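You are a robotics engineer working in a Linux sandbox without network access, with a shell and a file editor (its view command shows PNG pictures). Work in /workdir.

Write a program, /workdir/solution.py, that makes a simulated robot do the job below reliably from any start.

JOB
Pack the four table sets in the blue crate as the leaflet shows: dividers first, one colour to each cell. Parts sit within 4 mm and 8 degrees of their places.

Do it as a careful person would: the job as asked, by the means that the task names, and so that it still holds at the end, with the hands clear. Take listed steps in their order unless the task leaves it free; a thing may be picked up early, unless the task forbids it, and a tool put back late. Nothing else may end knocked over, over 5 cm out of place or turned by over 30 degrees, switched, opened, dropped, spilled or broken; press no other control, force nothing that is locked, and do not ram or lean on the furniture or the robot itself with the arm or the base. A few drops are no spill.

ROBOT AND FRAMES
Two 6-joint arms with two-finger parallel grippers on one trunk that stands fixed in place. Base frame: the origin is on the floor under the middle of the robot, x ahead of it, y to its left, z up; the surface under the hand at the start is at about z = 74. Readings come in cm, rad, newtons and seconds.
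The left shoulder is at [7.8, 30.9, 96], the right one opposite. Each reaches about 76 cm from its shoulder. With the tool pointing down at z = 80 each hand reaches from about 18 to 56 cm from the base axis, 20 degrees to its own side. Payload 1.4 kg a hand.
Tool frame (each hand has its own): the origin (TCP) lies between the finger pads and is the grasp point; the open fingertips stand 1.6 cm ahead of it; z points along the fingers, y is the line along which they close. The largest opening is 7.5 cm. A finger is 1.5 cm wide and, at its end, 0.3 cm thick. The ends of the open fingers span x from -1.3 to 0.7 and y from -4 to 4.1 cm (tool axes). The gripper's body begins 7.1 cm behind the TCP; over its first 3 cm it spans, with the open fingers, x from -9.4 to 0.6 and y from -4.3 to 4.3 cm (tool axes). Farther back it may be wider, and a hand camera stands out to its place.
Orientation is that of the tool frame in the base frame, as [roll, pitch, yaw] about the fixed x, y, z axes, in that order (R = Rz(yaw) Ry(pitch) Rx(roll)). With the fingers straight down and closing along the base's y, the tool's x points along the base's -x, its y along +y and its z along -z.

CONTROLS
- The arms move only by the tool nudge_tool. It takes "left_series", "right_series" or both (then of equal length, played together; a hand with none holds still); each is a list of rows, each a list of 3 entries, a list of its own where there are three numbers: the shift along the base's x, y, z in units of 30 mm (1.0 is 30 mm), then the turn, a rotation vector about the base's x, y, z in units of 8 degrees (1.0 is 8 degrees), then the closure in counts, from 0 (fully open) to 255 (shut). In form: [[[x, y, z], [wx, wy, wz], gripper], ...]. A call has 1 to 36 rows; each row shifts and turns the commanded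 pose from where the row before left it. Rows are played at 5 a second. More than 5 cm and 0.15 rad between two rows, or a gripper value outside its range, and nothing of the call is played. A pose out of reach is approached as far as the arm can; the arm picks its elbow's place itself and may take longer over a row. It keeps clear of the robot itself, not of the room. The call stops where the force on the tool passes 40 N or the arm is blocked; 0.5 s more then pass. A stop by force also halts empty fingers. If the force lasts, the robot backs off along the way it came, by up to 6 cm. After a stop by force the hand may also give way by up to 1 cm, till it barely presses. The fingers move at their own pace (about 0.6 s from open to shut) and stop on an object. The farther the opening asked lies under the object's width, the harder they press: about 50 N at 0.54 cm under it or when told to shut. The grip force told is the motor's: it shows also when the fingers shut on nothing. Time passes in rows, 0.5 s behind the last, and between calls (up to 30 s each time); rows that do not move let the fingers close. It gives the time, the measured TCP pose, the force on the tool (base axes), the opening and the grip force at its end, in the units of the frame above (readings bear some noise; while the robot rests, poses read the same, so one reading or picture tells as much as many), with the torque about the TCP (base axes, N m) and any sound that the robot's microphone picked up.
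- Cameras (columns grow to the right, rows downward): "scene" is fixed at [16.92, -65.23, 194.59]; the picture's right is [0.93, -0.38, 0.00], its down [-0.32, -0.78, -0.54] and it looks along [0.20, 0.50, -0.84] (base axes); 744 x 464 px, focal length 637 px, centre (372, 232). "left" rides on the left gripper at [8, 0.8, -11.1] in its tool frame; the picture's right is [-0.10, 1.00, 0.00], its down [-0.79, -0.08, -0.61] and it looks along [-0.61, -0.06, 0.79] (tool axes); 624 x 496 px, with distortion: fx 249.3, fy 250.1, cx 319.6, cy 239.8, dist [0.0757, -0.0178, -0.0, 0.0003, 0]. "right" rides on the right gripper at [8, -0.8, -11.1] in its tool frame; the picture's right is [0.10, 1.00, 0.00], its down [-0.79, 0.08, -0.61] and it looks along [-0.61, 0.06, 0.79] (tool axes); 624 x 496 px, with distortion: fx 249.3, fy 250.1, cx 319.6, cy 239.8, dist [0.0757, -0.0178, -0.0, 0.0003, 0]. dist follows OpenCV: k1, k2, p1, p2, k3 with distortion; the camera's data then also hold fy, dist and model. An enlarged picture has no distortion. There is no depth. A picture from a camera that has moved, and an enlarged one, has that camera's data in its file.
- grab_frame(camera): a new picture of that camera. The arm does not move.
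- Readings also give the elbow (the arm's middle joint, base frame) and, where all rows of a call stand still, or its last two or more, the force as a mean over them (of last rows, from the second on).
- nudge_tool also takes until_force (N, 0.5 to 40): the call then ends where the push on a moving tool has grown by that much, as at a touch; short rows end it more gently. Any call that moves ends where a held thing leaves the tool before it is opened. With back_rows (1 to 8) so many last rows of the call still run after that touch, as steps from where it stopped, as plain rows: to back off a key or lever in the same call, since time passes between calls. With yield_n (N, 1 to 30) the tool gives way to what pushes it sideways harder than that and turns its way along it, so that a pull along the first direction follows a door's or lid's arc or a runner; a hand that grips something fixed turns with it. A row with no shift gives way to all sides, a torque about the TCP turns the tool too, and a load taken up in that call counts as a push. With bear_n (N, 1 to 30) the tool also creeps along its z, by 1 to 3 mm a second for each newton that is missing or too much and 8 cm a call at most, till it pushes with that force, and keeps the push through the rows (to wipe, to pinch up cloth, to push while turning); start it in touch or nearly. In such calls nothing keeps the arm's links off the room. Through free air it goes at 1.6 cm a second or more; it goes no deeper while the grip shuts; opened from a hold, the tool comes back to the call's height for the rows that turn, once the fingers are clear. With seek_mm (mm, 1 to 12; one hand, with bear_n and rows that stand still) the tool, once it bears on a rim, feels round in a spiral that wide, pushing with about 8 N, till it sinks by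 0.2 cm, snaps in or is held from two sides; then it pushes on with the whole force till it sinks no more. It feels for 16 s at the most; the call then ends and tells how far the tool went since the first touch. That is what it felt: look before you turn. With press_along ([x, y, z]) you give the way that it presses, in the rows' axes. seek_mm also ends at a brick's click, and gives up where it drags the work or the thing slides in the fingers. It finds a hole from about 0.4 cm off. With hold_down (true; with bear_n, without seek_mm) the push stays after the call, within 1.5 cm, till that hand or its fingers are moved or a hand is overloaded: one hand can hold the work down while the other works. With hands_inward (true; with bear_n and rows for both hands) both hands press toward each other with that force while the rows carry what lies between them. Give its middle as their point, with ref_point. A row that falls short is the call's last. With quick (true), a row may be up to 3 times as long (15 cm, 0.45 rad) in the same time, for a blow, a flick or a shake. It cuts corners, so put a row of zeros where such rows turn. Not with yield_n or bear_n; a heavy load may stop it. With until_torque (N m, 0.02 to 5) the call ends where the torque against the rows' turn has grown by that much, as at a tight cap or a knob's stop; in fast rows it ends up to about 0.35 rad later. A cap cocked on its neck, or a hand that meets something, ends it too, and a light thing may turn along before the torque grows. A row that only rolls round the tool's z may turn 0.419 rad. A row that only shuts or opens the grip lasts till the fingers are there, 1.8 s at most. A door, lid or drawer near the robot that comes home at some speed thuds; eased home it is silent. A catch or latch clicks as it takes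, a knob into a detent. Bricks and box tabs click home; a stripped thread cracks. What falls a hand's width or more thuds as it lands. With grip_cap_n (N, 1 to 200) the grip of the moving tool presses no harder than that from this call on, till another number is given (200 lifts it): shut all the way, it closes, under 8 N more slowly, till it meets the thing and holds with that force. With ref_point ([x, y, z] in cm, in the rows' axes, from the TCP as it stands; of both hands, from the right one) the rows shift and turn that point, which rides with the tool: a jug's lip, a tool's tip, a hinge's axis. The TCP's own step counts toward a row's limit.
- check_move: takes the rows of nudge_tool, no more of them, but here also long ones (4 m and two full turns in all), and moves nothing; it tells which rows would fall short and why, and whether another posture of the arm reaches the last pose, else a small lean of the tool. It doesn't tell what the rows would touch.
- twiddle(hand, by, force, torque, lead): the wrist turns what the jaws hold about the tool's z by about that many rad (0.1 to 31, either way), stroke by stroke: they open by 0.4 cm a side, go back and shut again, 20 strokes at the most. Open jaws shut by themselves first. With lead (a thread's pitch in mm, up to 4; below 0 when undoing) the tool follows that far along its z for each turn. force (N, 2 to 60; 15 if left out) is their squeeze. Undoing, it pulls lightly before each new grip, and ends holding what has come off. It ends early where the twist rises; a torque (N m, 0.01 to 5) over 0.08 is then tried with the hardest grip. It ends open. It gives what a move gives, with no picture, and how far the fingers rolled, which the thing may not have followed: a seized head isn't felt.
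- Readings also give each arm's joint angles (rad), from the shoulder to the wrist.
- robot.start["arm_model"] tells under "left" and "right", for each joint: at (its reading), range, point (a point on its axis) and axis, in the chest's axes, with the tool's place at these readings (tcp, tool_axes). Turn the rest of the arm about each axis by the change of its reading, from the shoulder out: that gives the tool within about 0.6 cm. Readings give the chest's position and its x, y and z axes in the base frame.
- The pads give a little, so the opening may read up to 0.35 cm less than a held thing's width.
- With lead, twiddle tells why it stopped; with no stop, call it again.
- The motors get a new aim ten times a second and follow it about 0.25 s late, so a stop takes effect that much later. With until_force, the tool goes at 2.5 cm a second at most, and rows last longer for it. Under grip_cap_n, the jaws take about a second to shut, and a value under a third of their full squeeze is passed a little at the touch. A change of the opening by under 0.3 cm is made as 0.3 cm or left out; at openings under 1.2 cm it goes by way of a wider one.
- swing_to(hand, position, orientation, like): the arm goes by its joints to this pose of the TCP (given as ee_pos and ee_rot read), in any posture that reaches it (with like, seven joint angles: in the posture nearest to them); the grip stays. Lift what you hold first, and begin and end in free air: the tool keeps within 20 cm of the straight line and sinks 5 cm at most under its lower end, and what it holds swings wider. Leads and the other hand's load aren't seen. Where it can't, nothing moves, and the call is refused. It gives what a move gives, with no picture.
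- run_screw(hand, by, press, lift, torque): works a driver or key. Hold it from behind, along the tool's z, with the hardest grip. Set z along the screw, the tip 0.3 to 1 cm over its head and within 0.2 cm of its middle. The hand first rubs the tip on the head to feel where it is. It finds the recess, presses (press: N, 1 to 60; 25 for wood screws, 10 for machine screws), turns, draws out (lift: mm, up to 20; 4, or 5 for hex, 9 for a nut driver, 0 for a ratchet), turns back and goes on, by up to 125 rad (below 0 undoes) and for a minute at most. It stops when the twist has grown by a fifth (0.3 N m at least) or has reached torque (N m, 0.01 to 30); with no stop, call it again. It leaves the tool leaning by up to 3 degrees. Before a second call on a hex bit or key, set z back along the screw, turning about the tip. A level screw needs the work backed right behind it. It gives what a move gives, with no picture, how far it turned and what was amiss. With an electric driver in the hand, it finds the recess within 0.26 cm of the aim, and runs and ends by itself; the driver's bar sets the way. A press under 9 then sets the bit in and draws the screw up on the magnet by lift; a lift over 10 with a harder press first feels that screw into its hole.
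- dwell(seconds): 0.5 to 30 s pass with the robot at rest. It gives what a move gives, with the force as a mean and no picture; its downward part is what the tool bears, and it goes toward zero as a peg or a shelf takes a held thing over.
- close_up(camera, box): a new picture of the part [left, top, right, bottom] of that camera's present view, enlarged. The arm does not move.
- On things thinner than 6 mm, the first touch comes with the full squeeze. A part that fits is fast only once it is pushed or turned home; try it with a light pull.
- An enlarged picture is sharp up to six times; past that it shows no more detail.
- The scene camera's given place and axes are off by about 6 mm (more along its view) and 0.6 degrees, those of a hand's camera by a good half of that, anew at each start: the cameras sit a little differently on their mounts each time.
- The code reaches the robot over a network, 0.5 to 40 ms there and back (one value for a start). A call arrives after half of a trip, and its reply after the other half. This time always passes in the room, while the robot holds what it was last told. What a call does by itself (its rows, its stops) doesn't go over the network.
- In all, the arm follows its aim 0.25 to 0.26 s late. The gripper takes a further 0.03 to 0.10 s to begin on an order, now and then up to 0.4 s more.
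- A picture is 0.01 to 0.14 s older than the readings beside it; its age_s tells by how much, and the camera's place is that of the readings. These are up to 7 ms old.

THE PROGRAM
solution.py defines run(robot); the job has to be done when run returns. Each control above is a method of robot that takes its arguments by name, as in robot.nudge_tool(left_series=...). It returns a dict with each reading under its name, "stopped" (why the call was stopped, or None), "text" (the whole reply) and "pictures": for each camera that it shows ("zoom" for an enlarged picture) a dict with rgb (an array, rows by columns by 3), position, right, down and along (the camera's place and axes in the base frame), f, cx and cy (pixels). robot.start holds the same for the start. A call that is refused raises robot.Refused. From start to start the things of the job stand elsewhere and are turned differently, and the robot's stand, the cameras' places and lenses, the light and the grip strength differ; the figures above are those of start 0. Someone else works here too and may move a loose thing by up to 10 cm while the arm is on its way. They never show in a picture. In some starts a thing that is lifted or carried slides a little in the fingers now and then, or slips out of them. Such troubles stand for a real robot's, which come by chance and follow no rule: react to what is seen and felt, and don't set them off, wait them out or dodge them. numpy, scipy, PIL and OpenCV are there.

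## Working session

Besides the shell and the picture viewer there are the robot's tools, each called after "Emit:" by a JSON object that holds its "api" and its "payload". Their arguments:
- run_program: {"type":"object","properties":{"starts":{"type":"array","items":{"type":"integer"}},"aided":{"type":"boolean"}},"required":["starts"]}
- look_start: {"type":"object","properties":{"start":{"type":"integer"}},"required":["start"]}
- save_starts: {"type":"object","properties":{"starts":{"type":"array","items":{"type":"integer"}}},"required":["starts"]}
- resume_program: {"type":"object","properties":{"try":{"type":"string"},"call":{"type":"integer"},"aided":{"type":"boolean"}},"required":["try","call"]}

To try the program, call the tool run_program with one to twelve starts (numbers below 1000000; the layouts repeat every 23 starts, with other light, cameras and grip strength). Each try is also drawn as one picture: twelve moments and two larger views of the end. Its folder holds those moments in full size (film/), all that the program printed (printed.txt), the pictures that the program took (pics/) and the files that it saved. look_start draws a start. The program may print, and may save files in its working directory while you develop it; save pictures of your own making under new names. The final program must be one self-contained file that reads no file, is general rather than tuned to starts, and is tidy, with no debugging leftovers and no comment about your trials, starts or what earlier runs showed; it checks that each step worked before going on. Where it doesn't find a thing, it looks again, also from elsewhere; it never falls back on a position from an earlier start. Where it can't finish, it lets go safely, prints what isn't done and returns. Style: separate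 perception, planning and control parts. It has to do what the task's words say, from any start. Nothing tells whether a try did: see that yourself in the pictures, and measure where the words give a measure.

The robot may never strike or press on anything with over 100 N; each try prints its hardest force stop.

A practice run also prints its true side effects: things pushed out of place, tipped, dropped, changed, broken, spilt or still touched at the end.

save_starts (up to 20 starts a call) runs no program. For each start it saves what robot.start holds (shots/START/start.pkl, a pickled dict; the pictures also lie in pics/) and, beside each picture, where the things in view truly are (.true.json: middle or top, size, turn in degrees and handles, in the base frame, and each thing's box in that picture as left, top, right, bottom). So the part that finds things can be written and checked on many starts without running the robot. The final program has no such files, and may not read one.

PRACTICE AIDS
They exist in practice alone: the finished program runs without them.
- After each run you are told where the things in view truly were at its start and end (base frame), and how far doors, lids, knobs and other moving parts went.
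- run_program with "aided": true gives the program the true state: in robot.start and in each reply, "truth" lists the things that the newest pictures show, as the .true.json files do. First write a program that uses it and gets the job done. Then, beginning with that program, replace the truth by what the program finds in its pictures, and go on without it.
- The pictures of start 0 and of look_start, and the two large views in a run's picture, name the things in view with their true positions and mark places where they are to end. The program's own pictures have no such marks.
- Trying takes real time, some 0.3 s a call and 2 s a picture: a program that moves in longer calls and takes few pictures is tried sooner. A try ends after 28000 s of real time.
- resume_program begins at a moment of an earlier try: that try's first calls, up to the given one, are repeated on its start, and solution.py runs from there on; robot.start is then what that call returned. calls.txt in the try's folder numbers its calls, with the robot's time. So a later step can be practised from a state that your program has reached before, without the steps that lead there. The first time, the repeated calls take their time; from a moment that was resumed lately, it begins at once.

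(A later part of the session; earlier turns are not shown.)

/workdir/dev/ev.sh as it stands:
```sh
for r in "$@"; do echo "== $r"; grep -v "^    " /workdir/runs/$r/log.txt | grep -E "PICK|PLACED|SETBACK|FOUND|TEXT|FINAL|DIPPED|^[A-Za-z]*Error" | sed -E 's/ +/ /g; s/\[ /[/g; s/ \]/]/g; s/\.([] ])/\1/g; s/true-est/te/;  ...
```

Emit:
{"api": "run_program", "payload": {"starts": [246,240,244,234,237,232,241,250]}}

```text
start 246: the program ran to its end; ended at 1291 s after 802 calls; force stops 0; side effects: none; picture: runs/033_start246/film.png
truly, at the start (base frame, cm): blue crate middle [54.4, 26.9, 76.3], turned -90.0 degrees; yellow divider middle [60.3, -5.0, 76.5], turned -90.0 degrees; red divider middle [63.6, -5.0, 76.5], turned -90.0 degrees; white side dish middle [39.7, 64.2, 75.6], turned -90.0 degrees; white soup bowl middle [38.4, 4.7, 76.7], turned -90.0 degrees; white tasting cup middle [62.5, 68.5, 77.2], turned -90.0 degrees; white soup spoon middle [36.7, -17.6, 80.7], turned -90.0 degrees; green side dish middle [39.7, 50.7, 75.6], turned -90.0 degrees; green soup bowl middle [38.3, -7.1, 76.7], turned -90.0 degrees; green tasting cup middle [62.5, 60.7, 77.2], turned -90.0 degrees; green soup spoon middle [42.3, -17.7, 80.7], turned -90.0 degrees; white side dish middle [52.2, 64.2, 75.6], turned -90.0 degrees; white soup bowl middle [50.5, -7.2, 76.7], turned -90.0 degrees; white tasting cup middle [62.5, 45.1, 77.2], turned -90.0 degrees; white soup spoon middle [47.9, -17.7, 80.7], turned -90.0 degrees; green side dish middle [52.2, 50.7, 75.6], turned -90.0 degrees
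truly, at the end (base frame, cm): blue crate middle [54.4, 26.9, 76.3], turned -90.0 degrees; yellow divider middle [54.4, 26.9, 76.5], turned -90.0 degrees; red divider middle [54.4, 26.9, 76.5], turned 0.0 degrees; white side dish middle [61.0, 20.5, 75.6], turned -107.0 degrees; white soup bowl middle [47.9, 33.3, 77.2], turned -49.0 degrees; white tasting cup middle [47.7, 33.3, 78.5], turned -90.0 degrees; white soup spoon middle [43.0, 38.2, 80.7], turned 45.0 degrees; green side dish middle [60.8, 33.4, 75.6], turned -75.0 degrees; green soup bowl middle [60.7, 33.4, 77.2], turned -18.0 degrees; green tasting cup middle [47.8, 20.5, 78.5], turned -180.0 degrees; green soup spoon middle [43.1, 15.6, 80.7], turned 134.0 degrees; white side dish middle [48.1, 33.2, 75.6], turned -67.0 degrees; white soup bowl middle [61.0, 20.4, 77.2], turned -59.0 degrees; white tasting cup middle [60.7, 20.5, 78.5], turned -119.0 degrees; white soup spoon middle [65.8, 15.6, 80.7], turned -135.0 degrees; green side dish middle [47.9, 20.4, 75.6], turned -104.0 degrees
Setback: the white spoon has stuck.
Setback: the green spoon has stuck.
Setback: the white spoon has stuck.
All parts are packed.
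real 1986 s cpu 81

start 240: the program ran to its end; ended at 1106 s after 663 calls; force stops 0; side effects: none; picture: runs/033_start240/film.png
truly, at the start (base frame, cm): blue crate middle [49.5, 7.0, 76.3], turned -90.0 degrees; yellow divider middle [62.8, -23.8, 76.5], turned -90.0 degrees; red divider middle [66.1, -23.8, 76.5], turned -90.0 degrees; white side dish middle [39.7, 44.2, 75.6], turned -90.0 degrees; white soup bowl middle [40.8, -14.2, 76.7], turned -90.0 degrees; white tasting cup middle [62.5, 48.5, 77.2], turned -90.0 degrees; white soup spoon middle [39.3, -36.5, 80.7], turned -90.0 degrees; green side dish middle [37.1, 32.3, 75.6], turned -90.0 degrees; green soup bowl middle [40.8, -26.0, 76.7], turned -90.0 degrees; green tasting cup middle [62.5, 40.7, 77.2], turned -90.0 degrees; green soup spoon middle [44.9, -36.5, 80.7], turned -90.0 degrees; white side dish middle [52.2, 44.2, 75.6], turned -90.0 degrees; white soup bowl middle [53.0, -26.1, 76.7], turned -90.0 degrees; white tasting cup middle [62.5, 25.1, 77.2], turned -90.0 degrees; white soup spoon middle [50.5, -36.5, 80.7], turned -90.0 degrees; green side dish middle [52.2, 30.7, 75.6], turned -90.0 degrees
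truly, at the end (base frame, cm): blue crate middle [49.5, 7.0, 76.3], turned -90.0 degrees; yellow divider middle [49.5, 7.0, 76.5], turned -90.0 degrees; red divider middle [49.4, 7.0, 76.5], turned -180.0 degrees; white side dish middle [43.0, 13.4, 75.6], turned -165.0 degrees; white soup bowl middle [56.1, 0.5, 77.2], turned -89.0 degrees; white tasting cup middle [55.8, 0.6, 78.5], turned -120.0 degrees; white soup spoon middle [38.2, 18.3, 80.7], turned 45.0 degrees; green side dish middle [43.1, 0.5, 75.6], turned -75.0 degrees; green soup bowl middle [56.0, 13.3, 77.2], turned 6.0 degrees; green tasting cup middle [56.0, 13.4, 78.5], turned -150.0 degrees; green soup spoon middle [38.2, -4.3, 80.7], turned 133.0 degrees; white side dish middle [56.0, 0.6, 75.6], turned -76.0 degrees; white soup bowl middle [42.9, 13.4, 77.2], turned 27.0 degrees; white tasting cup middle [42.9, 13.4, 78.5], turned -30.0 degrees; white soup spoon middle [60.9, -4.4, 80.7], turned -136.0 degrees; green side dish middle [56.0, 13.6, 75.6], turned -60.0 degrees
Setback: the green cup is not where it was.
All parts are packed.
real 1690 s cpu 73

start 244: the program ran to its end; ended at 1794 s after 1078 calls; force stops 0; side effects: none; picture: runs/033_start244/film.png
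truly, at the start (base frame, cm): blue crate middle [49.5, 12.0, 76.3], turned -90.0 degrees; yellow divider middle [61.5, -19.0, 76.5], turned -90.0 degrees; red divider middle [64.8, -19.0, 76.5], turned -90.0 degrees; white side dish middle [39.7, 49.2, 75.6], turned -90.0 degrees; white soup bowl middle [39.5, -9.5, 76.7], turned -90.0 degrees; white tasting cup middle [62.5, 53.5, 77.2], turned -90.0 degrees; white soup spoon middle [38.0, -31.8, 80.7], turned -90.0 degrees; green side dish middle [39.7, 35.7, 75.6], turned -90.0 degrees; green soup bowl middle [39.5, -21.3, 76.7], turned -90.0 degrees; green tasting cup middle [62.5, 45.7, 77.2], turned -90.0 degrees; green soup spoon middle [43.6, -31.8, 80.7], turned -90.0 degrees; white side dish middle [52.2, 49.2, 75.6], turned -90.0 degrees; white soup bowl middle [51.7, -21.3, 76.7], turned -90.0 degrees; white tasting cup middle [62.5, 30.1, 77.2], turned -90.0 degrees; white soup spoon middle [49.2, -31.8, 80.7], turned -90.0 degrees; green side dish middle [52.2, 35.7, 75.6], turned -90.0 degrees
truly, at the end (base frame, cm): blue crate middle [49.5, 12.0, 76.3], turned -90.0 degrees; yellow divider middle [49.5, 12.0, 76.5], turned -90.0 degrees; red divider middle [49.6, 12.0, 76.5], turned -180.0 degrees; white side dish middle [43.1, 18.4, 75.6], turned 151.0 degrees; white soup bowl middle [43.2, 18.4, 77.2], turned -108.0 degrees; white tasting cup middle [43.1, 18.4, 78.5], turned -75.0 degrees; white soup spoon middle [60.9, 0.7, 80.7], turned -135.0 degrees; green side dish middle [43.0, 5.5, 75.6], turned -180.0 degrees; green soup bowl middle [43.0, 5.6, 77.2], turned -78.0 degrees; green tasting cup middle [43.1, 5.6, 78.5], turned -164.0 degrees; green soup spoon middle [38.2, 0.7,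 80.7], turned 132.0 degrees; white side dish middle [56.0, 5.4, 75.6], turned -90.0 degrees; white soup bowl middle [56.0, 5.6, 77.2], turned 48.0 degrees; white tasting cup middle [56.1, 5.5, 78.5], turned -135.0 degrees; white soup spoon middle [38.1, 23.3, 80.7], turned 44.0 degrees; green side dish middle [55.8, 18.5, 75.6], turned -60.0 degrees
Setback: stopped in row 7 (left hand): the held thing left the tool; the commanded pose is now the measured one.
All parts are packed.
real 2714 s cpu 117

start 234: the program ran to its end; ended at 1206 s after 744 calls; force stops 0; side effects: none; picture: runs/033_start234/film.png
truly, at the start (base frame, cm): blue crate middle [48.9, 22.2, 76.3], turned -90.0 degrees; yellow divider middle [62.0, -9.2, 76.5], turned -89.0 degrees; red divider middle [65.3, -9.1, 76.5], turned -89.0 degrees; white side dish middle [39.7, 59.2, 75.6], turned -90.0 degrees; white soup bowl middle [39.8, -0.2, 76.7], turned -89.0 degrees; white tasting cup middle [62.5, 63.5, 77.2], turned -90.0 degrees; white soup spoon middle [38.8, -22.5, 80.7], turned -89.0 degrees; green side dish middle [39.7, 45.7, 75.6], turned -90.0 degrees; green soup bowl middle [40.1, -12.0, 76.7], turned -89.0 degrees; green tasting cup middle [62.5, 55.7, 77.2], turned -90.0 degrees; green soup spoon middle [44.4, -22.4, 80.7], turned -89.0 degrees; white side dish middle [52.2, 59.2, 75.6], turned -90.0 degrees; white soup bowl middle [52.3, -11.7, 76.7], turned -89.0 degrees; white tasting cup middle [62.5, 40.1, 77.2], turned -90.0 degrees; white soup spoon middle [50.0, -22.2, 80.7], turned -89.0 degrees; green side dish middle [52.2, 45.7, 75.6], turned -90.0 degrees
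truly, at the end (base frame, cm): blue crate middle [48.9, 22.2, 76.3], turned -90.0 degrees; yellow divider middle [48.9, 22.2, 76.5], turned -90.0 degrees; red divider middle [48.9, 22.2, 76.5], turned 0.0 degrees; white side dish middle [55.5, 15.7, 75.6], turned -89.0 degrees; white soup bowl middle [55.4, 15.8, 77.2], turned -65.0 degrees; white tasting cup middle [42.5, 28.7, 78.5], turned -43.0 degrees; white soup spoon middle [37.6, 33.5, 80.7], turned 44.0 degrees; green side dish middle [42.4, 15.8, 75.6], turned -75.0 degrees; green soup bowl middle [55.5, 28.8, 77.2], turned -95.0 degrees; green tasting cup middle [42.4, 15.8, 78.5], turned -60.0 degrees; green soup spoon middle [60.2, 33.5, 80.7], turned -43.0 degrees; white side dish middle [42.6, 28.5, 75.6], turned -69.0 degrees; white soup bowl middle [42.5, 28.6, 77.2], turned 48.0 degrees; white tasting cup middle [55.2, 15.9, 78.5], turned -135.0 degrees; white soup spoon middle [60.2, 10.9, 80.7], turned -138.0 degrees; green side dish middle [55.5, 28.5, 75.6], turned -90.0 degrees
All parts are packed.
real 1916 s cpu 74

start 237: the program ran to its end; ended at 1304 s after 788 calls; force stops 0; side effects: none; picture: runs/033_start237/film.png
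truly, at the start (base frame, cm): blue crate middle [49.5, 27.0, 76.3], turned -90.0 degrees; yellow divider middle [61.6, -3.8, 76.5], turned -91.0 degrees; red divider middle [64.9, -3.9, 76.5], turned -91.0 degrees; white side dish middle [39.7, 64.2, 75.6], turned -90.0 degrees; white soup bowl middle [39.6, 5.9, 76.7], turned -91.0 degrees; white tasting cup middle [62.5, 68.5, 77.2], turned -90.0 degrees; white soup spoon middle [38.0, -16.4, 80.7], turned -91.0 degrees; green side dish middle [39.7, 50.7, 75.6], turned -90.0 degrees; green soup bowl middle [39.5, -5.9, 76.7], turned -91.0 degrees; green tasting cup middle [62.5, 60.7, 77.2], turned -90.0 degrees; green soup spoon middle [43.6, -16.5, 80.7], turned -91.0 degrees; white side dish middle [52.2, 64.2, 75.6], turned -90.0 degrees; white soup bowl middle [51.7, -6.1, 76.7], turned -91.0 degrees; white tasting cup middle [62.5, 45.1, 77.2], turned -90.0 degrees; white soup spoon middle [49.2, -16.5, 80.7], turned -91.0 degrees; green side dish middle [52.2, 50.7, 75.6], turned -90.0 degrees
truly, at the end (base frame, cm): blue crate middle [49.5, 27.0, 76.3], turned -90.0 degrees; yellow divider middle [49.5, 27.0, 76.5], turned -90.0 degrees; red divider middle [49.5, 27.0, 76.5], turned 0.0 degrees; white side dish middle [56.1, 20.6, 75.6], turned -107.0 degrees; white soup bowl middle [43.1, 33.7, 77.2], turned -49.0 degrees; white tasting cup middle [43.0, 33.7, 78.5], turned 136.0 degrees; white soup spoon middle [38.2, 38.4, 80.7], turned 46.0 degrees; green side dish middle [42.9, 20.6, 75.6], turned -75.0 degrees; green soup bowl middle [56.1, 33.6, 77.2], turned -33.0 degrees; green tasting cup middle [43.0, 20.7, 78.5], turned 119.0 degrees; green soup spoon middle [60.8, 38.3, 80.7],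 turned -45.0 degrees; white side dish middle [43.0, 33.7, 75.6], turned -92.0 degrees; white soup bowl middle [55.9, 20.6, 77.2], turned -109.0 degrees; white tasting cup middle [55.9, 20.5, 78.5], turned -150.0 degrees; white soup spoon middle [60.8, 15.6, 80.7], turned -135.0 degrees; green side dish middle [56.0, 33.5, 75.6], turned -89.0 degrees
Setback: stopped in row 11 (left hand): the held thing left the tool; the commanded pose is now the measured one.
All parts are packed.
real 2006 s cpu 76

start 232: the program ran to its end; ended at 1318 s after 817 calls; force stops 0; side effects: none; picture: runs/033_start232/film.png
truly, at the start (base frame, cm): blue crate middle [51.2, 6.9, 76.3], turned -90.0 degrees; yellow divider middle [60.9, -25.5, 76.5], turned -91.0 degrees; red divider middle [64.2, -25.5, 76.5], turned -91.0 degrees; white side dish middle [39.7, 44.2, 75.6], turned -90.0 degrees; white soup bowl middle [39.0, -15.8, 76.7], turned -91.0 degrees; white tasting cup middle [62.5, 48.5, 77.2], turned -90.0 degrees; white soup spoon middle [37.3, -38.0, 80.7], turned -91.0 degrees; green side dish middle [39.7, 30.7, 75.6], turned -90.0 degrees; green soup bowl middle [38.9, -27.6, 76.7], turned -91.0 degrees; green tasting cup middle [62.5, 40.7, 77.2], turned -90.0 degrees; green soup spoon middle [42.9, -38.1, 80.7], turned -91.0 degrees; white side dish middle [52.2, 44.2, 75.6], turned -90.0 degrees; white soup bowl middle [51.1, -27.7, 76.7], turned -91.0 degrees; white tasting cup middle [62.5, 25.1, 77.2], turned -90.0 degrees; white soup spoon middle [48.5, -38.1, 80.7], turned -91.0 degrees; green side dish middle [52.1, 28.1, 75.6], turned 179.0 degrees
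truly, at the end (base frame, cm): blue crate middle [51.2, 6.8, 76.3], turned -91.0 degrees; yellow divider middle [51.1, 6.7, 76.5], turned -91.0 degrees; red divider middle [51.2, 6.8, 76.5], turned 179.0 degrees; white side dish middle [44.7, 13.4, 75.6], turned -151.0 degrees; white soup bowl middle [44.6, 13.4, 77.2], turned -63.0 degrees; white tasting cup middle [57.4, 0.3, 78.5], turned -134.0 degrees; white soup spoon middle [62.3, -4.6, 80.7], turned -136.0 degrees; green side dish middle [57.5, 13.1, 75.6], turned -59.0 degrees; green soup bowl middle [44.6, 0.4, 77.2], turned -111.0 degrees; green tasting cup middle [57.5, 13.2, 78.5], turned -75.0 degrees; green soup spoon middle [39.8, -4.5, 80.7], turned 135.0 degrees; white side dish middle [57.7, 0.1, 75.6], turned -60.0 degrees; white soup bowl middle [57.6, 0.2, 77.2], turned 27.0 degrees; white tasting cup middle [44.7, 13.4, 78.5], turned -121.0 degrees; white soup spoon middle [39.9, 18.3, 80.7], turned 44.0 degrees; green side dish middle [44.6, 0.3, 75.6], turned -180.0 degrees
All parts are packed.
real 2089 s cpu 87

start 241: the program ran to its end; ended at 1226 s after 731 calls; force stops 0; side effects: none; picture: runs/033_start241/film.png
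truly, at the start (base frame, cm): blue crate middle [49.5, 27.0, 76.3], turned -90.0 degrees; yellow divider middle [61.2, -4.3, 76.5], turned -90.0 degrees; red divider middle [64.5, -4.4, 76.5], turned -90.0 degrees; white side dish middle [39.7, 64.2, 75.6], turned -90.0 degrees; white soup bowl middle [39.2, 5.3, 76.7], turned -90.0 degrees; white tasting cup middle [62.5, 68.5, 77.2], turned -90.0 degrees; white soup spoon middle [37.6, -17.0, 80.7], turned -90.0 degrees; green side dish middle [39.7, 50.7, 75.6], turned -90.0 degrees; green soup bowl middle [39.1, -6.5, 76.7], turned -90.0 degrees; green tasting cup middle [62.5, 60.7, 77.2], turned -90.0 degrees; green soup spoon middle [43.2, -17.0, 80.7], turned -90.0 degrees; white side dish middle [52.2, 64.2, 75.6], turned -90.0 degrees; white soup bowl middle [51.3, -6.6, 76.7], turned -90.0 degrees; white tasting cup middle [62.5, 45.1, 77.2], turned -90.0 degrees; white soup spoon middle [48.8, -17.0, 80.7], turned -90.0 degrees; green side dish middle [52.2, 50.7, 75.6], turned -90.0 degrees
truly, at the end (base frame, cm): blue crate middle [49.5, 27.0, 76.3], turned -90.0 degrees; yellow divider middle [49.5, 27.1, 76.5], turned -90.0 degrees; red divider middle [49.5, 27.0, 76.5], turned 0.0 degrees; white side dish middle [43.1, 33.4, 75.6], turned -161.0 degrees; white soup bowl middle [43.0, 33.4, 77.2], turned -43.0 degrees; white tasting cup middle [56.0, 20.5, 78.5], turned -104.0 degrees; white soup spoon middle [38.2, 38.3, 80.7], turned 45.0 degrees; green side dish middle [55.9, 33.6, 75.6], turned -134.0 degrees; green soup bowl middle [55.9, 33.6, 77.2], turned -17.0 degrees; green tasting cup middle [42.9, 20.4, 78.5], turned -135.0 degrees; green soup spoon middle [60.7, 38.3, 80.7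], turned -40.0 degrees; white side dish middle [56.1, 20.5, 75.6], turned -120.0 degrees; white soup bowl middle [56.1, 20.6, 77.2], turned -76.0 degrees; white tasting cup middle [42.9, 33.6, 78.5], turned -135.0 degrees; white soup spoon middle [60.8, 15.7, 80.7], turned -138.0 degrees; green side dish middle [43.0, 20.5, 75.6], turned -90.0 degrees
Setback: the right hand has met something.
All parts are packed.
real 1901 s cpu 70

start 250: the program ran to its end; ended at 1111 s after 689 calls; force stops 0; side effects: none; picture: runs/033_start250/film.png
truly, at the start (base frame, cm): blue crate middle [49.5, 22.0, 76.3], turned -90.0 degrees; yellow divider middle [61.5, -9.0, 76.5], turned -90.0 degrees; red divider middle [64.8, -9.0, 76.5], turned -90.0 degrees; white side dish middle [39.7, 59.2, 75.6], turned -90.0 degrees; white soup bowl middle [39.5, 0.5, 76.7], turned -90.0 degrees; white tasting cup middle [62.5, 63.5, 77.2], turned -90.0 degrees; white soup spoon middle [38.0, -21.8, 80.7], turned -90.0 degrees; green side dish middle [38.7, 42.3, 75.6], turned 96.0 degrees; green soup bowl middle [39.5, -11.3, 76.7], turned -90.0 degrees; green tasting cup middle [62.5, 55.7, 77.2], turned -90.0 degrees; green soup spoon middle [43.6, -21.8, 80.7], turned -90.0 degrees; white side dish middle [52.2, 59.2, 75.6], turned -90.0 degrees; white soup bowl middle [51.7, -11.3, 76.7], turned -90.0 degrees; white tasting cup middle [62.5, 40.1, 77.2], turned -90.0 degrees; white soup spoon middle [49.2, -21.8, 80.7], turned -90.0 degrees; green side dish middle [52.2, 45.7, 75.6], turned -90.0 degrees
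truly, at the end (base frame, cm): blue crate middle [49.5, 22.0, 76.3], turned -90.0 degrees; yellow divider middle [49.5, 22.0, 76.5], turned -90.0 degrees; red divider middle [49.4, 22.0, 76.5], turned 0.0 degrees; white side dish middle [55.8, 15.5, 75.6], turned -104.0 degrees; white soup bowl middle [55.9, 15.5, 77.2], turned -25.0 degrees; white tasting cup middle [43.0, 28.6, 78.5], turned -46.0 degrees; white soup spoon middle [38.1, 33.3, 80.7], turned 44.0 degrees; green side dish middle [55.9, 28.5, 75.6], turned 62.0 degrees; green soup bowl middle [55.9, 28.6, 77.2], turned -49.0 degrees; green tasting cup middle [43.0, 15.4, 78.5], turned -89.0 degrees; green soup spoon middle [60.8, 33.3, 80.7], turned -44.0 degrees; white side dish middle [43.1, 28.3, 75.6], turned -67.0 degrees; white soup bowl middle [43.1, 28.3, 77.2], turned 15.0 degrees; white tasting cup middle [55.8, 15.4, 78.5], turned -60.0 degrees; white soup spoon middle [60.8, 10.7, 80.7], turned -136.0 degrees; green side dish middle [42.9, 15.5, 75.6], turned -89.0 degrees
All parts are packed.
real 1736 s cpu 67
```

```bash
cd /workdir && cp -r src src_v11 && sh dev/ev.sh 033_start246 033_start244 | cut -c1-330
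```

```text
== 033_start246
43 FOUND 19 {}
44 PICK ydiv1 r c6.5 off-9.9 tilt45 lean-8 elbow0.72 | 61 PICK ydiv1 l c2.6 off-8.2 tilt8 lean19 elbow1.78 | 108 PLACED ydiv1 [0.3 -0 0.1] tilt0.5 misfit0.11 stag [0 0] 
109 PICK rdiv8 r c9.7 off-10.2 tilt45 lean-15 elbow0.68 | 127 PICK rdiv8 l c0.5 off-5.7 tilt8 lean45 elbow2.30 | 173 PLACED rdiv8 [0.2 -0.2 0.1] tilt0.3 misfit0.05 stag [0 0] 
173 PICK wdis4 l c0.3 off0.5 tilt33 lean33 elbow1.74 | 203 PLACED wdis4 [1.6 -2.2 -0] tilt0.1 misfit0.67 stag [0 0] 
203 PICK gdis3 l c0.1 off-0.5 tilt33 lean-33 elbow1.62 | 226 PLACED gdis3 [-0.4 0.1 -0] tilt0.1 misfit0.11 stag [0 0] 
227 PICK wdis11 l c0.1 off-0.5 tilt33 lean-33 elbow1.10 | 255 PLACED wdis11 [1.3 0.6 0.1] tilt0.2 misfit0.35 stag [0 0] 
255 PICK gdis0 l c0.1 off-0.5 tilt33 lean-33 elbow1.41 | 280 PLACED gdis0 [-1 -0.3 -0.1] tilt0.0 misfit0.27 stag [0 0] 
281 PICK gbow7 l c0.0 off-0.7 tilt15 lean-14 elbow1.42 | 304 PLACED gbow7 [-1.1 0.5 0.1] tilt0.2 misfit0.29 stag [-0.6 0.6] 
305 PICK wbow5 l c0.0 off0.7 tilt15 lean14 elbow1.09 | 328 PLACED wbow5 [0.4 -0.9 0.3] tilt0.0 misfit0.27 stag [1 0.2] 
329 PICK wbow17 l c0.0 off-0.7 tilt15 lean-14 elbow1.77 | 353 PLACED wbow17 [-0.4 -0.9 0] tilt0.0 misfit0.25 stag [1.5 -1.8] 
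353 PICK gbow15 l c0.0 off-0.7 tilt15 lean-14 elbow1.16 | 376 PLACED gbow15 [-0.7 3.5 -0] tilt0.2 misfit0.88 stag [-1.2 -0] 
376 PICK gbow15 l c0.0 off-0.7 tilt15 lean-14 elbow1.84 | 400 PLACED gbow15 [-3.7 3.5 -0.1] tilt0.2 misfit1.27 stag [-1.6 0.1] 
400 PICK gbow15 l c0.0 off-0.7 tilt15 lean-14 elbow1.85 | 420 PLACED gbow15 [-2 2.2 -0] tilt0.3 misfit0.72 stag [-1.2 0.1] 
420 PICK wcup10 l c4.4 off0.2 tilt58 lean0 elbow0.75 | 443 PLACED wcup10 [-1.5 3.8 -0.3] tilt0.4 misfit1.07 stag [0 0] 
443 PICK wcup10 l c0.0 off-0.5 tilt12 lean0 elbow1.66 | 464 PLACED wcup10 [-2.6 -0.1 0.4] tilt1.0 misfit0.66 stag [-0.4 -0.5] 
464 PICK gcup13 l c1.5 off-0.1 tilt50 lean0 elbow0.92 | 488 PLACED gcup13 [-0.9 -0.6 -0.3] tilt0.2 misfit0.30 stag [0 0] 
488 PICK gcup13 l c0.0 off-0.5 tilt12 lean0 elbow1.71 | 511 PLACED gcup13 [-0.9 0.1 -0.1] tilt1.0 misfit0.28 stag [-1.9 2.7] 
511 PICK gcup9 l c0.8 off-0.3 tilt44 lean0 elbow1.01 | 536 PLACED gcup9 [-1.1 -0.5 0.1] tilt0.5 misfit0.30 stag [-1.1 0.1] 
536 PICK wcup2 l c0.5 off-0.4 tilt35 lean0 elbow1.03 | 556 PLACED wcup2 [-0.8 0.8 0.3] tilt1.0 misfit0.35 stag [0.7 -0.4] 
557 PICK wspo12 l c0.0 off0.3 tilt62 lean-3 elbow1.17 | 572 SETBACK the white spoon has stuck
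575 PICK gspo16 l c0.4 off0.3 tilt70 lean-3 elbow1.55 | 589 SETBACK the green spoon has stuck
593 PICK wspo6 l c0.0 off0.3 tilt43 lean-3 elbow1.33 | 622 PLACED wspo6 [-0 -0.2 0] tilt1.7 misfit0.43 stag [0 0] 
623 PICK wspo12 l c0.0 off0.3 tilt52 lean-3 elbow1.10 | 639 SETBACK the white spoon has stuck
642 PICK gspo14 l c2.3 off0.3 tilt70 lean-3 elbow0.81 | 672 PLACED gspo14 [-0.6 0.5 0.2] tilt2.1 misfit0.52 stag [0 0] 
673 PICK wspo12 l c0.0 off0.3 tilt62 lean-3 elbow1.22 | 704 PLACED wspo12 [-0.5 -0.3 0.1] tilt1.2 misfit0.24 stag [0 0] 
704 PICK wspo12 l c1.8 off-0.5 tilt52 lean0 elbow1.86 | 734 PLACED wspo12 [1.9 -1.3 0] tilt0.5 misfit0.66 stag [0 0] 
735 PICK gspo16 l c0.0 off0.3 tilt43 lean-3 elbow1.16 | 767 PLACED gspo16 [-0.9 -0.6 0.1] tilt1.2 misfit0.18 stag [0 0] 
768 PICK gspo16 l c2.1 off-0.8 tilt5 lean0 elbow1.48 | 796 PLACED gspo16 [0.1 -1.1 -0.2] tilt1.2 misfit0.75 stag [0 0] 
800 FINAL look_over moved wcup2:0.2 wspo6:0.3 gcup9:0.1 wcup10:0.1 wspo12:0.2 gcup13:0.1 gspo14:0.5 gspo16:0.2
802 FINAL ydiv:0.20/1 rdiv:0.17/1 gdis:0.23/1 wdis:0.30/1 wdis:0.58/1 gdis:0.17/1 gbow:0.36/1 wbow:0.20/1 wbow:0.14/1 gbow:0.82/3 gcup:0.17/1 wcup:0.44/1 wcup:0.70/1 gcup:0.33/1 gspo:0.49/2 wspo:0.72/3 wspo:0.53/1 gspo:0.67/1
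== 033_start244
36 FOUND 12 {('divider', 'red'): 1, ('bowl', 'green'): 1, ('bowl', 'white'): 2, ('spoon', 'green'): 2, ('spoon', 'white'): 1}
37 FOUND 12 {('divider', 'red'): 1, ('bowl', 'green'): 1, ('bowl', 'white'): 2, ('spoon', 'green'): 2, ('spoon', 'white'): 1}
38 FOUND 12 {('divider', 'red'): 1, ('bowl', 'green'): 1, ('bowl', 'white'): 2, ('spoon', 'green'): 2, ('spoon', 'white'): 1}
44 FOUND 12 {('divider', 'red'): 1, ('bowl', 'green'): 1, ('bowl', 'white'): 2, ('spoon', 'green'): 2, ('spoon', 'white'): 1}
45 FOUND 12 {('divider', 'red'): 1, ('bowl', 'green'): 1, ('bowl', 'white'): 2, ('spoon', 'green'): 2, ('spoon', 'white'): 1}
46 PICK ydiv9 r c2.9 off-5.2 tilt35 lean-7 elbow0.85 | 104 PLACED ydiv9 [0.9 -0.6 0.1] tilt0.0 misfit0.27 stag [0 0] 
106 FOUND 12 {('divider', 'red'): 1, ('bowl', 'green'): 1, ('bowl', 'white'): 2, ('spoon', 'green'): 2, ('spoon', 'white'): 1}
115 FOUND 19 {}
116 PICK rdiv14 r c5.8 off-2.9 tilt35 lean-13 elbow0.76 | 187 PLACED rdiv14 [0.4 -0.2 0.1] tilt0.3 misfit0.10 stag [0 0] 
188 PICK wdis3 l c0.4 off-0.5 tilt33 lean-33 elbow1.29 | 213 PLACED wdis3 [1.1 -1.3 0.1] tilt0.2 misfit0.43 stag [0 0] 
214 PICK gdis1 l c0.2 off-0.5 tilt33 lean-33 elbow2.30 | 239 PLACED gdis1 [0.1 -0.1 -0] tilt0.2 misfit0.05 stag [0 0] 
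240 PICK wdis2 l c0.2 off-0.5 tilt33 lean-33 elbow2.25 | 271 PLACED wdis2 [0.3 0.3 -0] tilt0.2 misfit0.11 stag [0 0] 
271 PICK gdis0 l c0.1 off-0.5 tilt33 lean-33 elbow1.20 | 290 PLACED gdis0 [-0.6 0.3 -0] tilt0.1 misfit0.17 stag [0 0] 
291 PICK wbow11 r c0.2 off-0.5 tilt24 lean-14 elbow1.04 | 315 PLACED wbow11 [0.2 0.5 0.3] tilt0.0 misfit0.16 stag [1 -1.7] 
316 PICK gbow10 l c0.2 off-0.5 tilt24 lean-14 elbow1.05 | 340 PLACED gbow10 [0.2 1.2 0.1] tilt0.1 misfit0.29 stag [0.3 -0.2] 
342 PICK wbow12 l c0.3 off0.7 tilt15 lean14 elbow1.10 | 375 PLACED wbow12 [1.4 0.5 0.2] tilt0.2 misfit0.39 stag [0.1 0.7] 
376 PICK gbow16 l c0.1 off-0.7 tilt15 lean-14 elbow1.07 | 401 PLACED gbow16 [-0.3 0.7 0.2] tilt0.6 misfit0.20 stag [-1.2 0.3] 
402 PICK wcup6 l c0.7 off-0.4 tilt35 lean-0 elbow1.00 | 431 PLACED wcup6 [0.3 -2.1 0.2] tilt0.7 misfit0.45 stag [1.2 0.8] 
432 PICK gcup5 l c0.4 off-0.4 tilt35 lean-0 elbow1.17 | 455 PLACED gcup5 [0.8 2.2 0.5] tilt1.0 misfit0.49 stag [0.6 1.4] 
456 PICK gcup4 l c0.4 off-0.4 tilt35 lean-0 elbow1.21 | 478 PLACED gcup4 [2.1 2.6 0.2] tilt0.9 misfit0.73 stag [-0.3 1] 
478 PICK gcup4 l c0.6 off-0.5 tilt24 lean0 elbow1.24 | 500 PLACED gcup4 [2 2.9 0.3] tilt0.6 misfit0.89 stag [0.1 0.5] 
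500 PICK gcup4 l c0.6 off-0.5 tilt24 lean-0 elbow1.12 | 528 PLACED gcup4 [1 3.7 0.5] tilt0.6 misfit0.95 stag [-2.1 1.6] 
528 PICK gcup4 l c0.7 off-0.5 tilt24 lean-0 elbow1.36 | 552 PLACED gcup4 [0.3 2.1 0.3] tilt0.4 misfit0.56 stag [-2.1 2.1] 
552 PICK wcup7 l c0.8 off-0.5 tilt24 lean-0 elbow1.07 | 581 PLACED wcup7 [2 -0.3 0.4] tilt0.7 misfit0.53 stag [0.3 -0.1] 
582 PICK wspo8 r c0.0 off0.3 tilt20 lean-3 elbow2.07 | 610 PLACED wspo8 [-0.3 -0.4 0.2] tilt0.2 misfit0.10 stag [0 0] 
611 PICK wspo8 r c1.5 off0.3 tilt43 lean3 elbow1.36 | 641 PLACED wspo8 [0.3 -1.4 0.2] tilt0.9 misfit0.65 stag [0 0] 
642 PICK gspo17 r c1.8 off-0.8 tilt20 lean0 elbow1.52 | 671 PLACED gspo17 [-0.7 -1.2 -0.3] tilt1.3 misfit0.53 stag [0 0] 
672 PICK gspo17 l c0.0 off0.3 tilt33 lean-3 elbow2.04 | 707 PLACED gspo17 [-0.4 0.5 0] tilt1.0 misfit0.27 stag [0 0] 
708 PICK wspo15 r c0.0 off0.3 tilt43 lean-3 elbow1.52 | 741 PLACED wspo15 [-0.1 0.5 -0] tilt0.7 misfit0.30 stag [0 0] 
742 PICK gcup4 l c0.7 off-0.5 tilt24 lean-0 elbow1.47 | 771 PLACED gcup4 [0.7 0.8 -0.1] tilt0.5 misfit0.32 stag [0 0] 
772 PICK gbow16 l c0.0 off0.7 tilt15 lean14 elbow1.08 | 805 PLACED gbow16 [-0 -0.2 0.2] tilt0.5 misfit0.11 stag [-1.2 0.2] 
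805 PICK gcup4 l c0.1 off-0.5 tilt24 lean0 elbow2.33 | 815 TEXT stopped in row 7 (left hand): the held thing left the tool; the commanded pose is now the measured one ['heard: thud', 'stopped in row 7 (left hand): the held thing left the tool; the commanded pose is now the measured on
815 SETBACK stopped in row 7 (left hand): the held thing left the tool; the commanded pose is now the measured one
827 FOUND 18 {('cup', 'green'): 1}
834 FOUND 19 {}
835 PICK gcup18 l c1.8 off-0.1 tilt50 lean-14 elbow1.37 | 860 PLACED gcup18 [0 -0.2 -0.3] tilt0.6 misfit0.16 stag [0 0] 
861 PICK gcup18 l c0.1 off-0.5 tilt24 lean0 elbow1.26 | 884 PLACED gcup18 [0.4 0.1 0.5] tilt0.3 misfit0.19 stag [0.4 -0.1] 
885 PICK wcup6 l c0.7 off-0.6 tilt0 lean-0 elbow1.64 | 914 PLACED wcup6 [0.5 0.9 -0.1] tilt0.4 misfit0.28 stag [0 0] 
915 PICK wbow12 l c0.0 off-0.7 tilt15 lean-14 elbow1.45 | 936 PLACED wbow12 [0.2 0.4 -0.1] tilt0.2 misfit0.12 stag [0 0] 
937 PICK wdis2 l c2.6 off0.5 tilt38 lean6 elbow2.20 | 968 PLACED wdis2 [0.7 -1.3 0.1] tilt0.0 misfit0.38 stag [0 0] 
969 PICK wbow12 l c0.0 off-0.7 tilt15 lean-14 elbow2.22 | 995 PLACED wbow12 [2 -1.1 0.3] tilt0.2 misfit0.57 stag [1.1 -0.8] 
995 PICK wcup6 l c0.0 off-0.5 tilt12 lean-0 elbow1.41 | 1692.9 wcup6 [2.1 -3.3 0.1] tilt0.7 misfit0.91 stag [1.8 -1.2] 
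1692.9 wcup6 l c0.4 off-0.5 tilt12 lean0 elbow1.83
1730.7 wcup6 [2.2 -1.7 0.2] tilt1.1 misfit0.55 stag [1.8 -1.2] 
1735.1 gspo13 r c0.2 off0.3 tilt6 lean3 elbow1.81
1777.5 gspo13 [0.4 0.6 0.1] tilt0.9 misfit0.38 stag [0 0] 
1784.2 look_over moved gcup5:0.2 wcup6:0.5 wcup7:0.2 wspo8:0.8 gspo13:1.0 wspo15:0.1 gspo17:0.2 gcup18:0.3
1794.4 ydiv:0.31/1 rdiv:0.35/1 gdis:0.32/1 wdis:0.44/1 wdis:0.39/2 gdis:0.14/1 gbow:0.18/2 wbow:0.19/1 wbow:0.53/2 gbow:0.32/1 gcup:0.17/6 wcup:0.48/1 wcup:0.49/3 gcup:0.32/1 gspo:0.51/1 wspo:0.62/1 wspo:0.18/1 gspo:0.36/1
```

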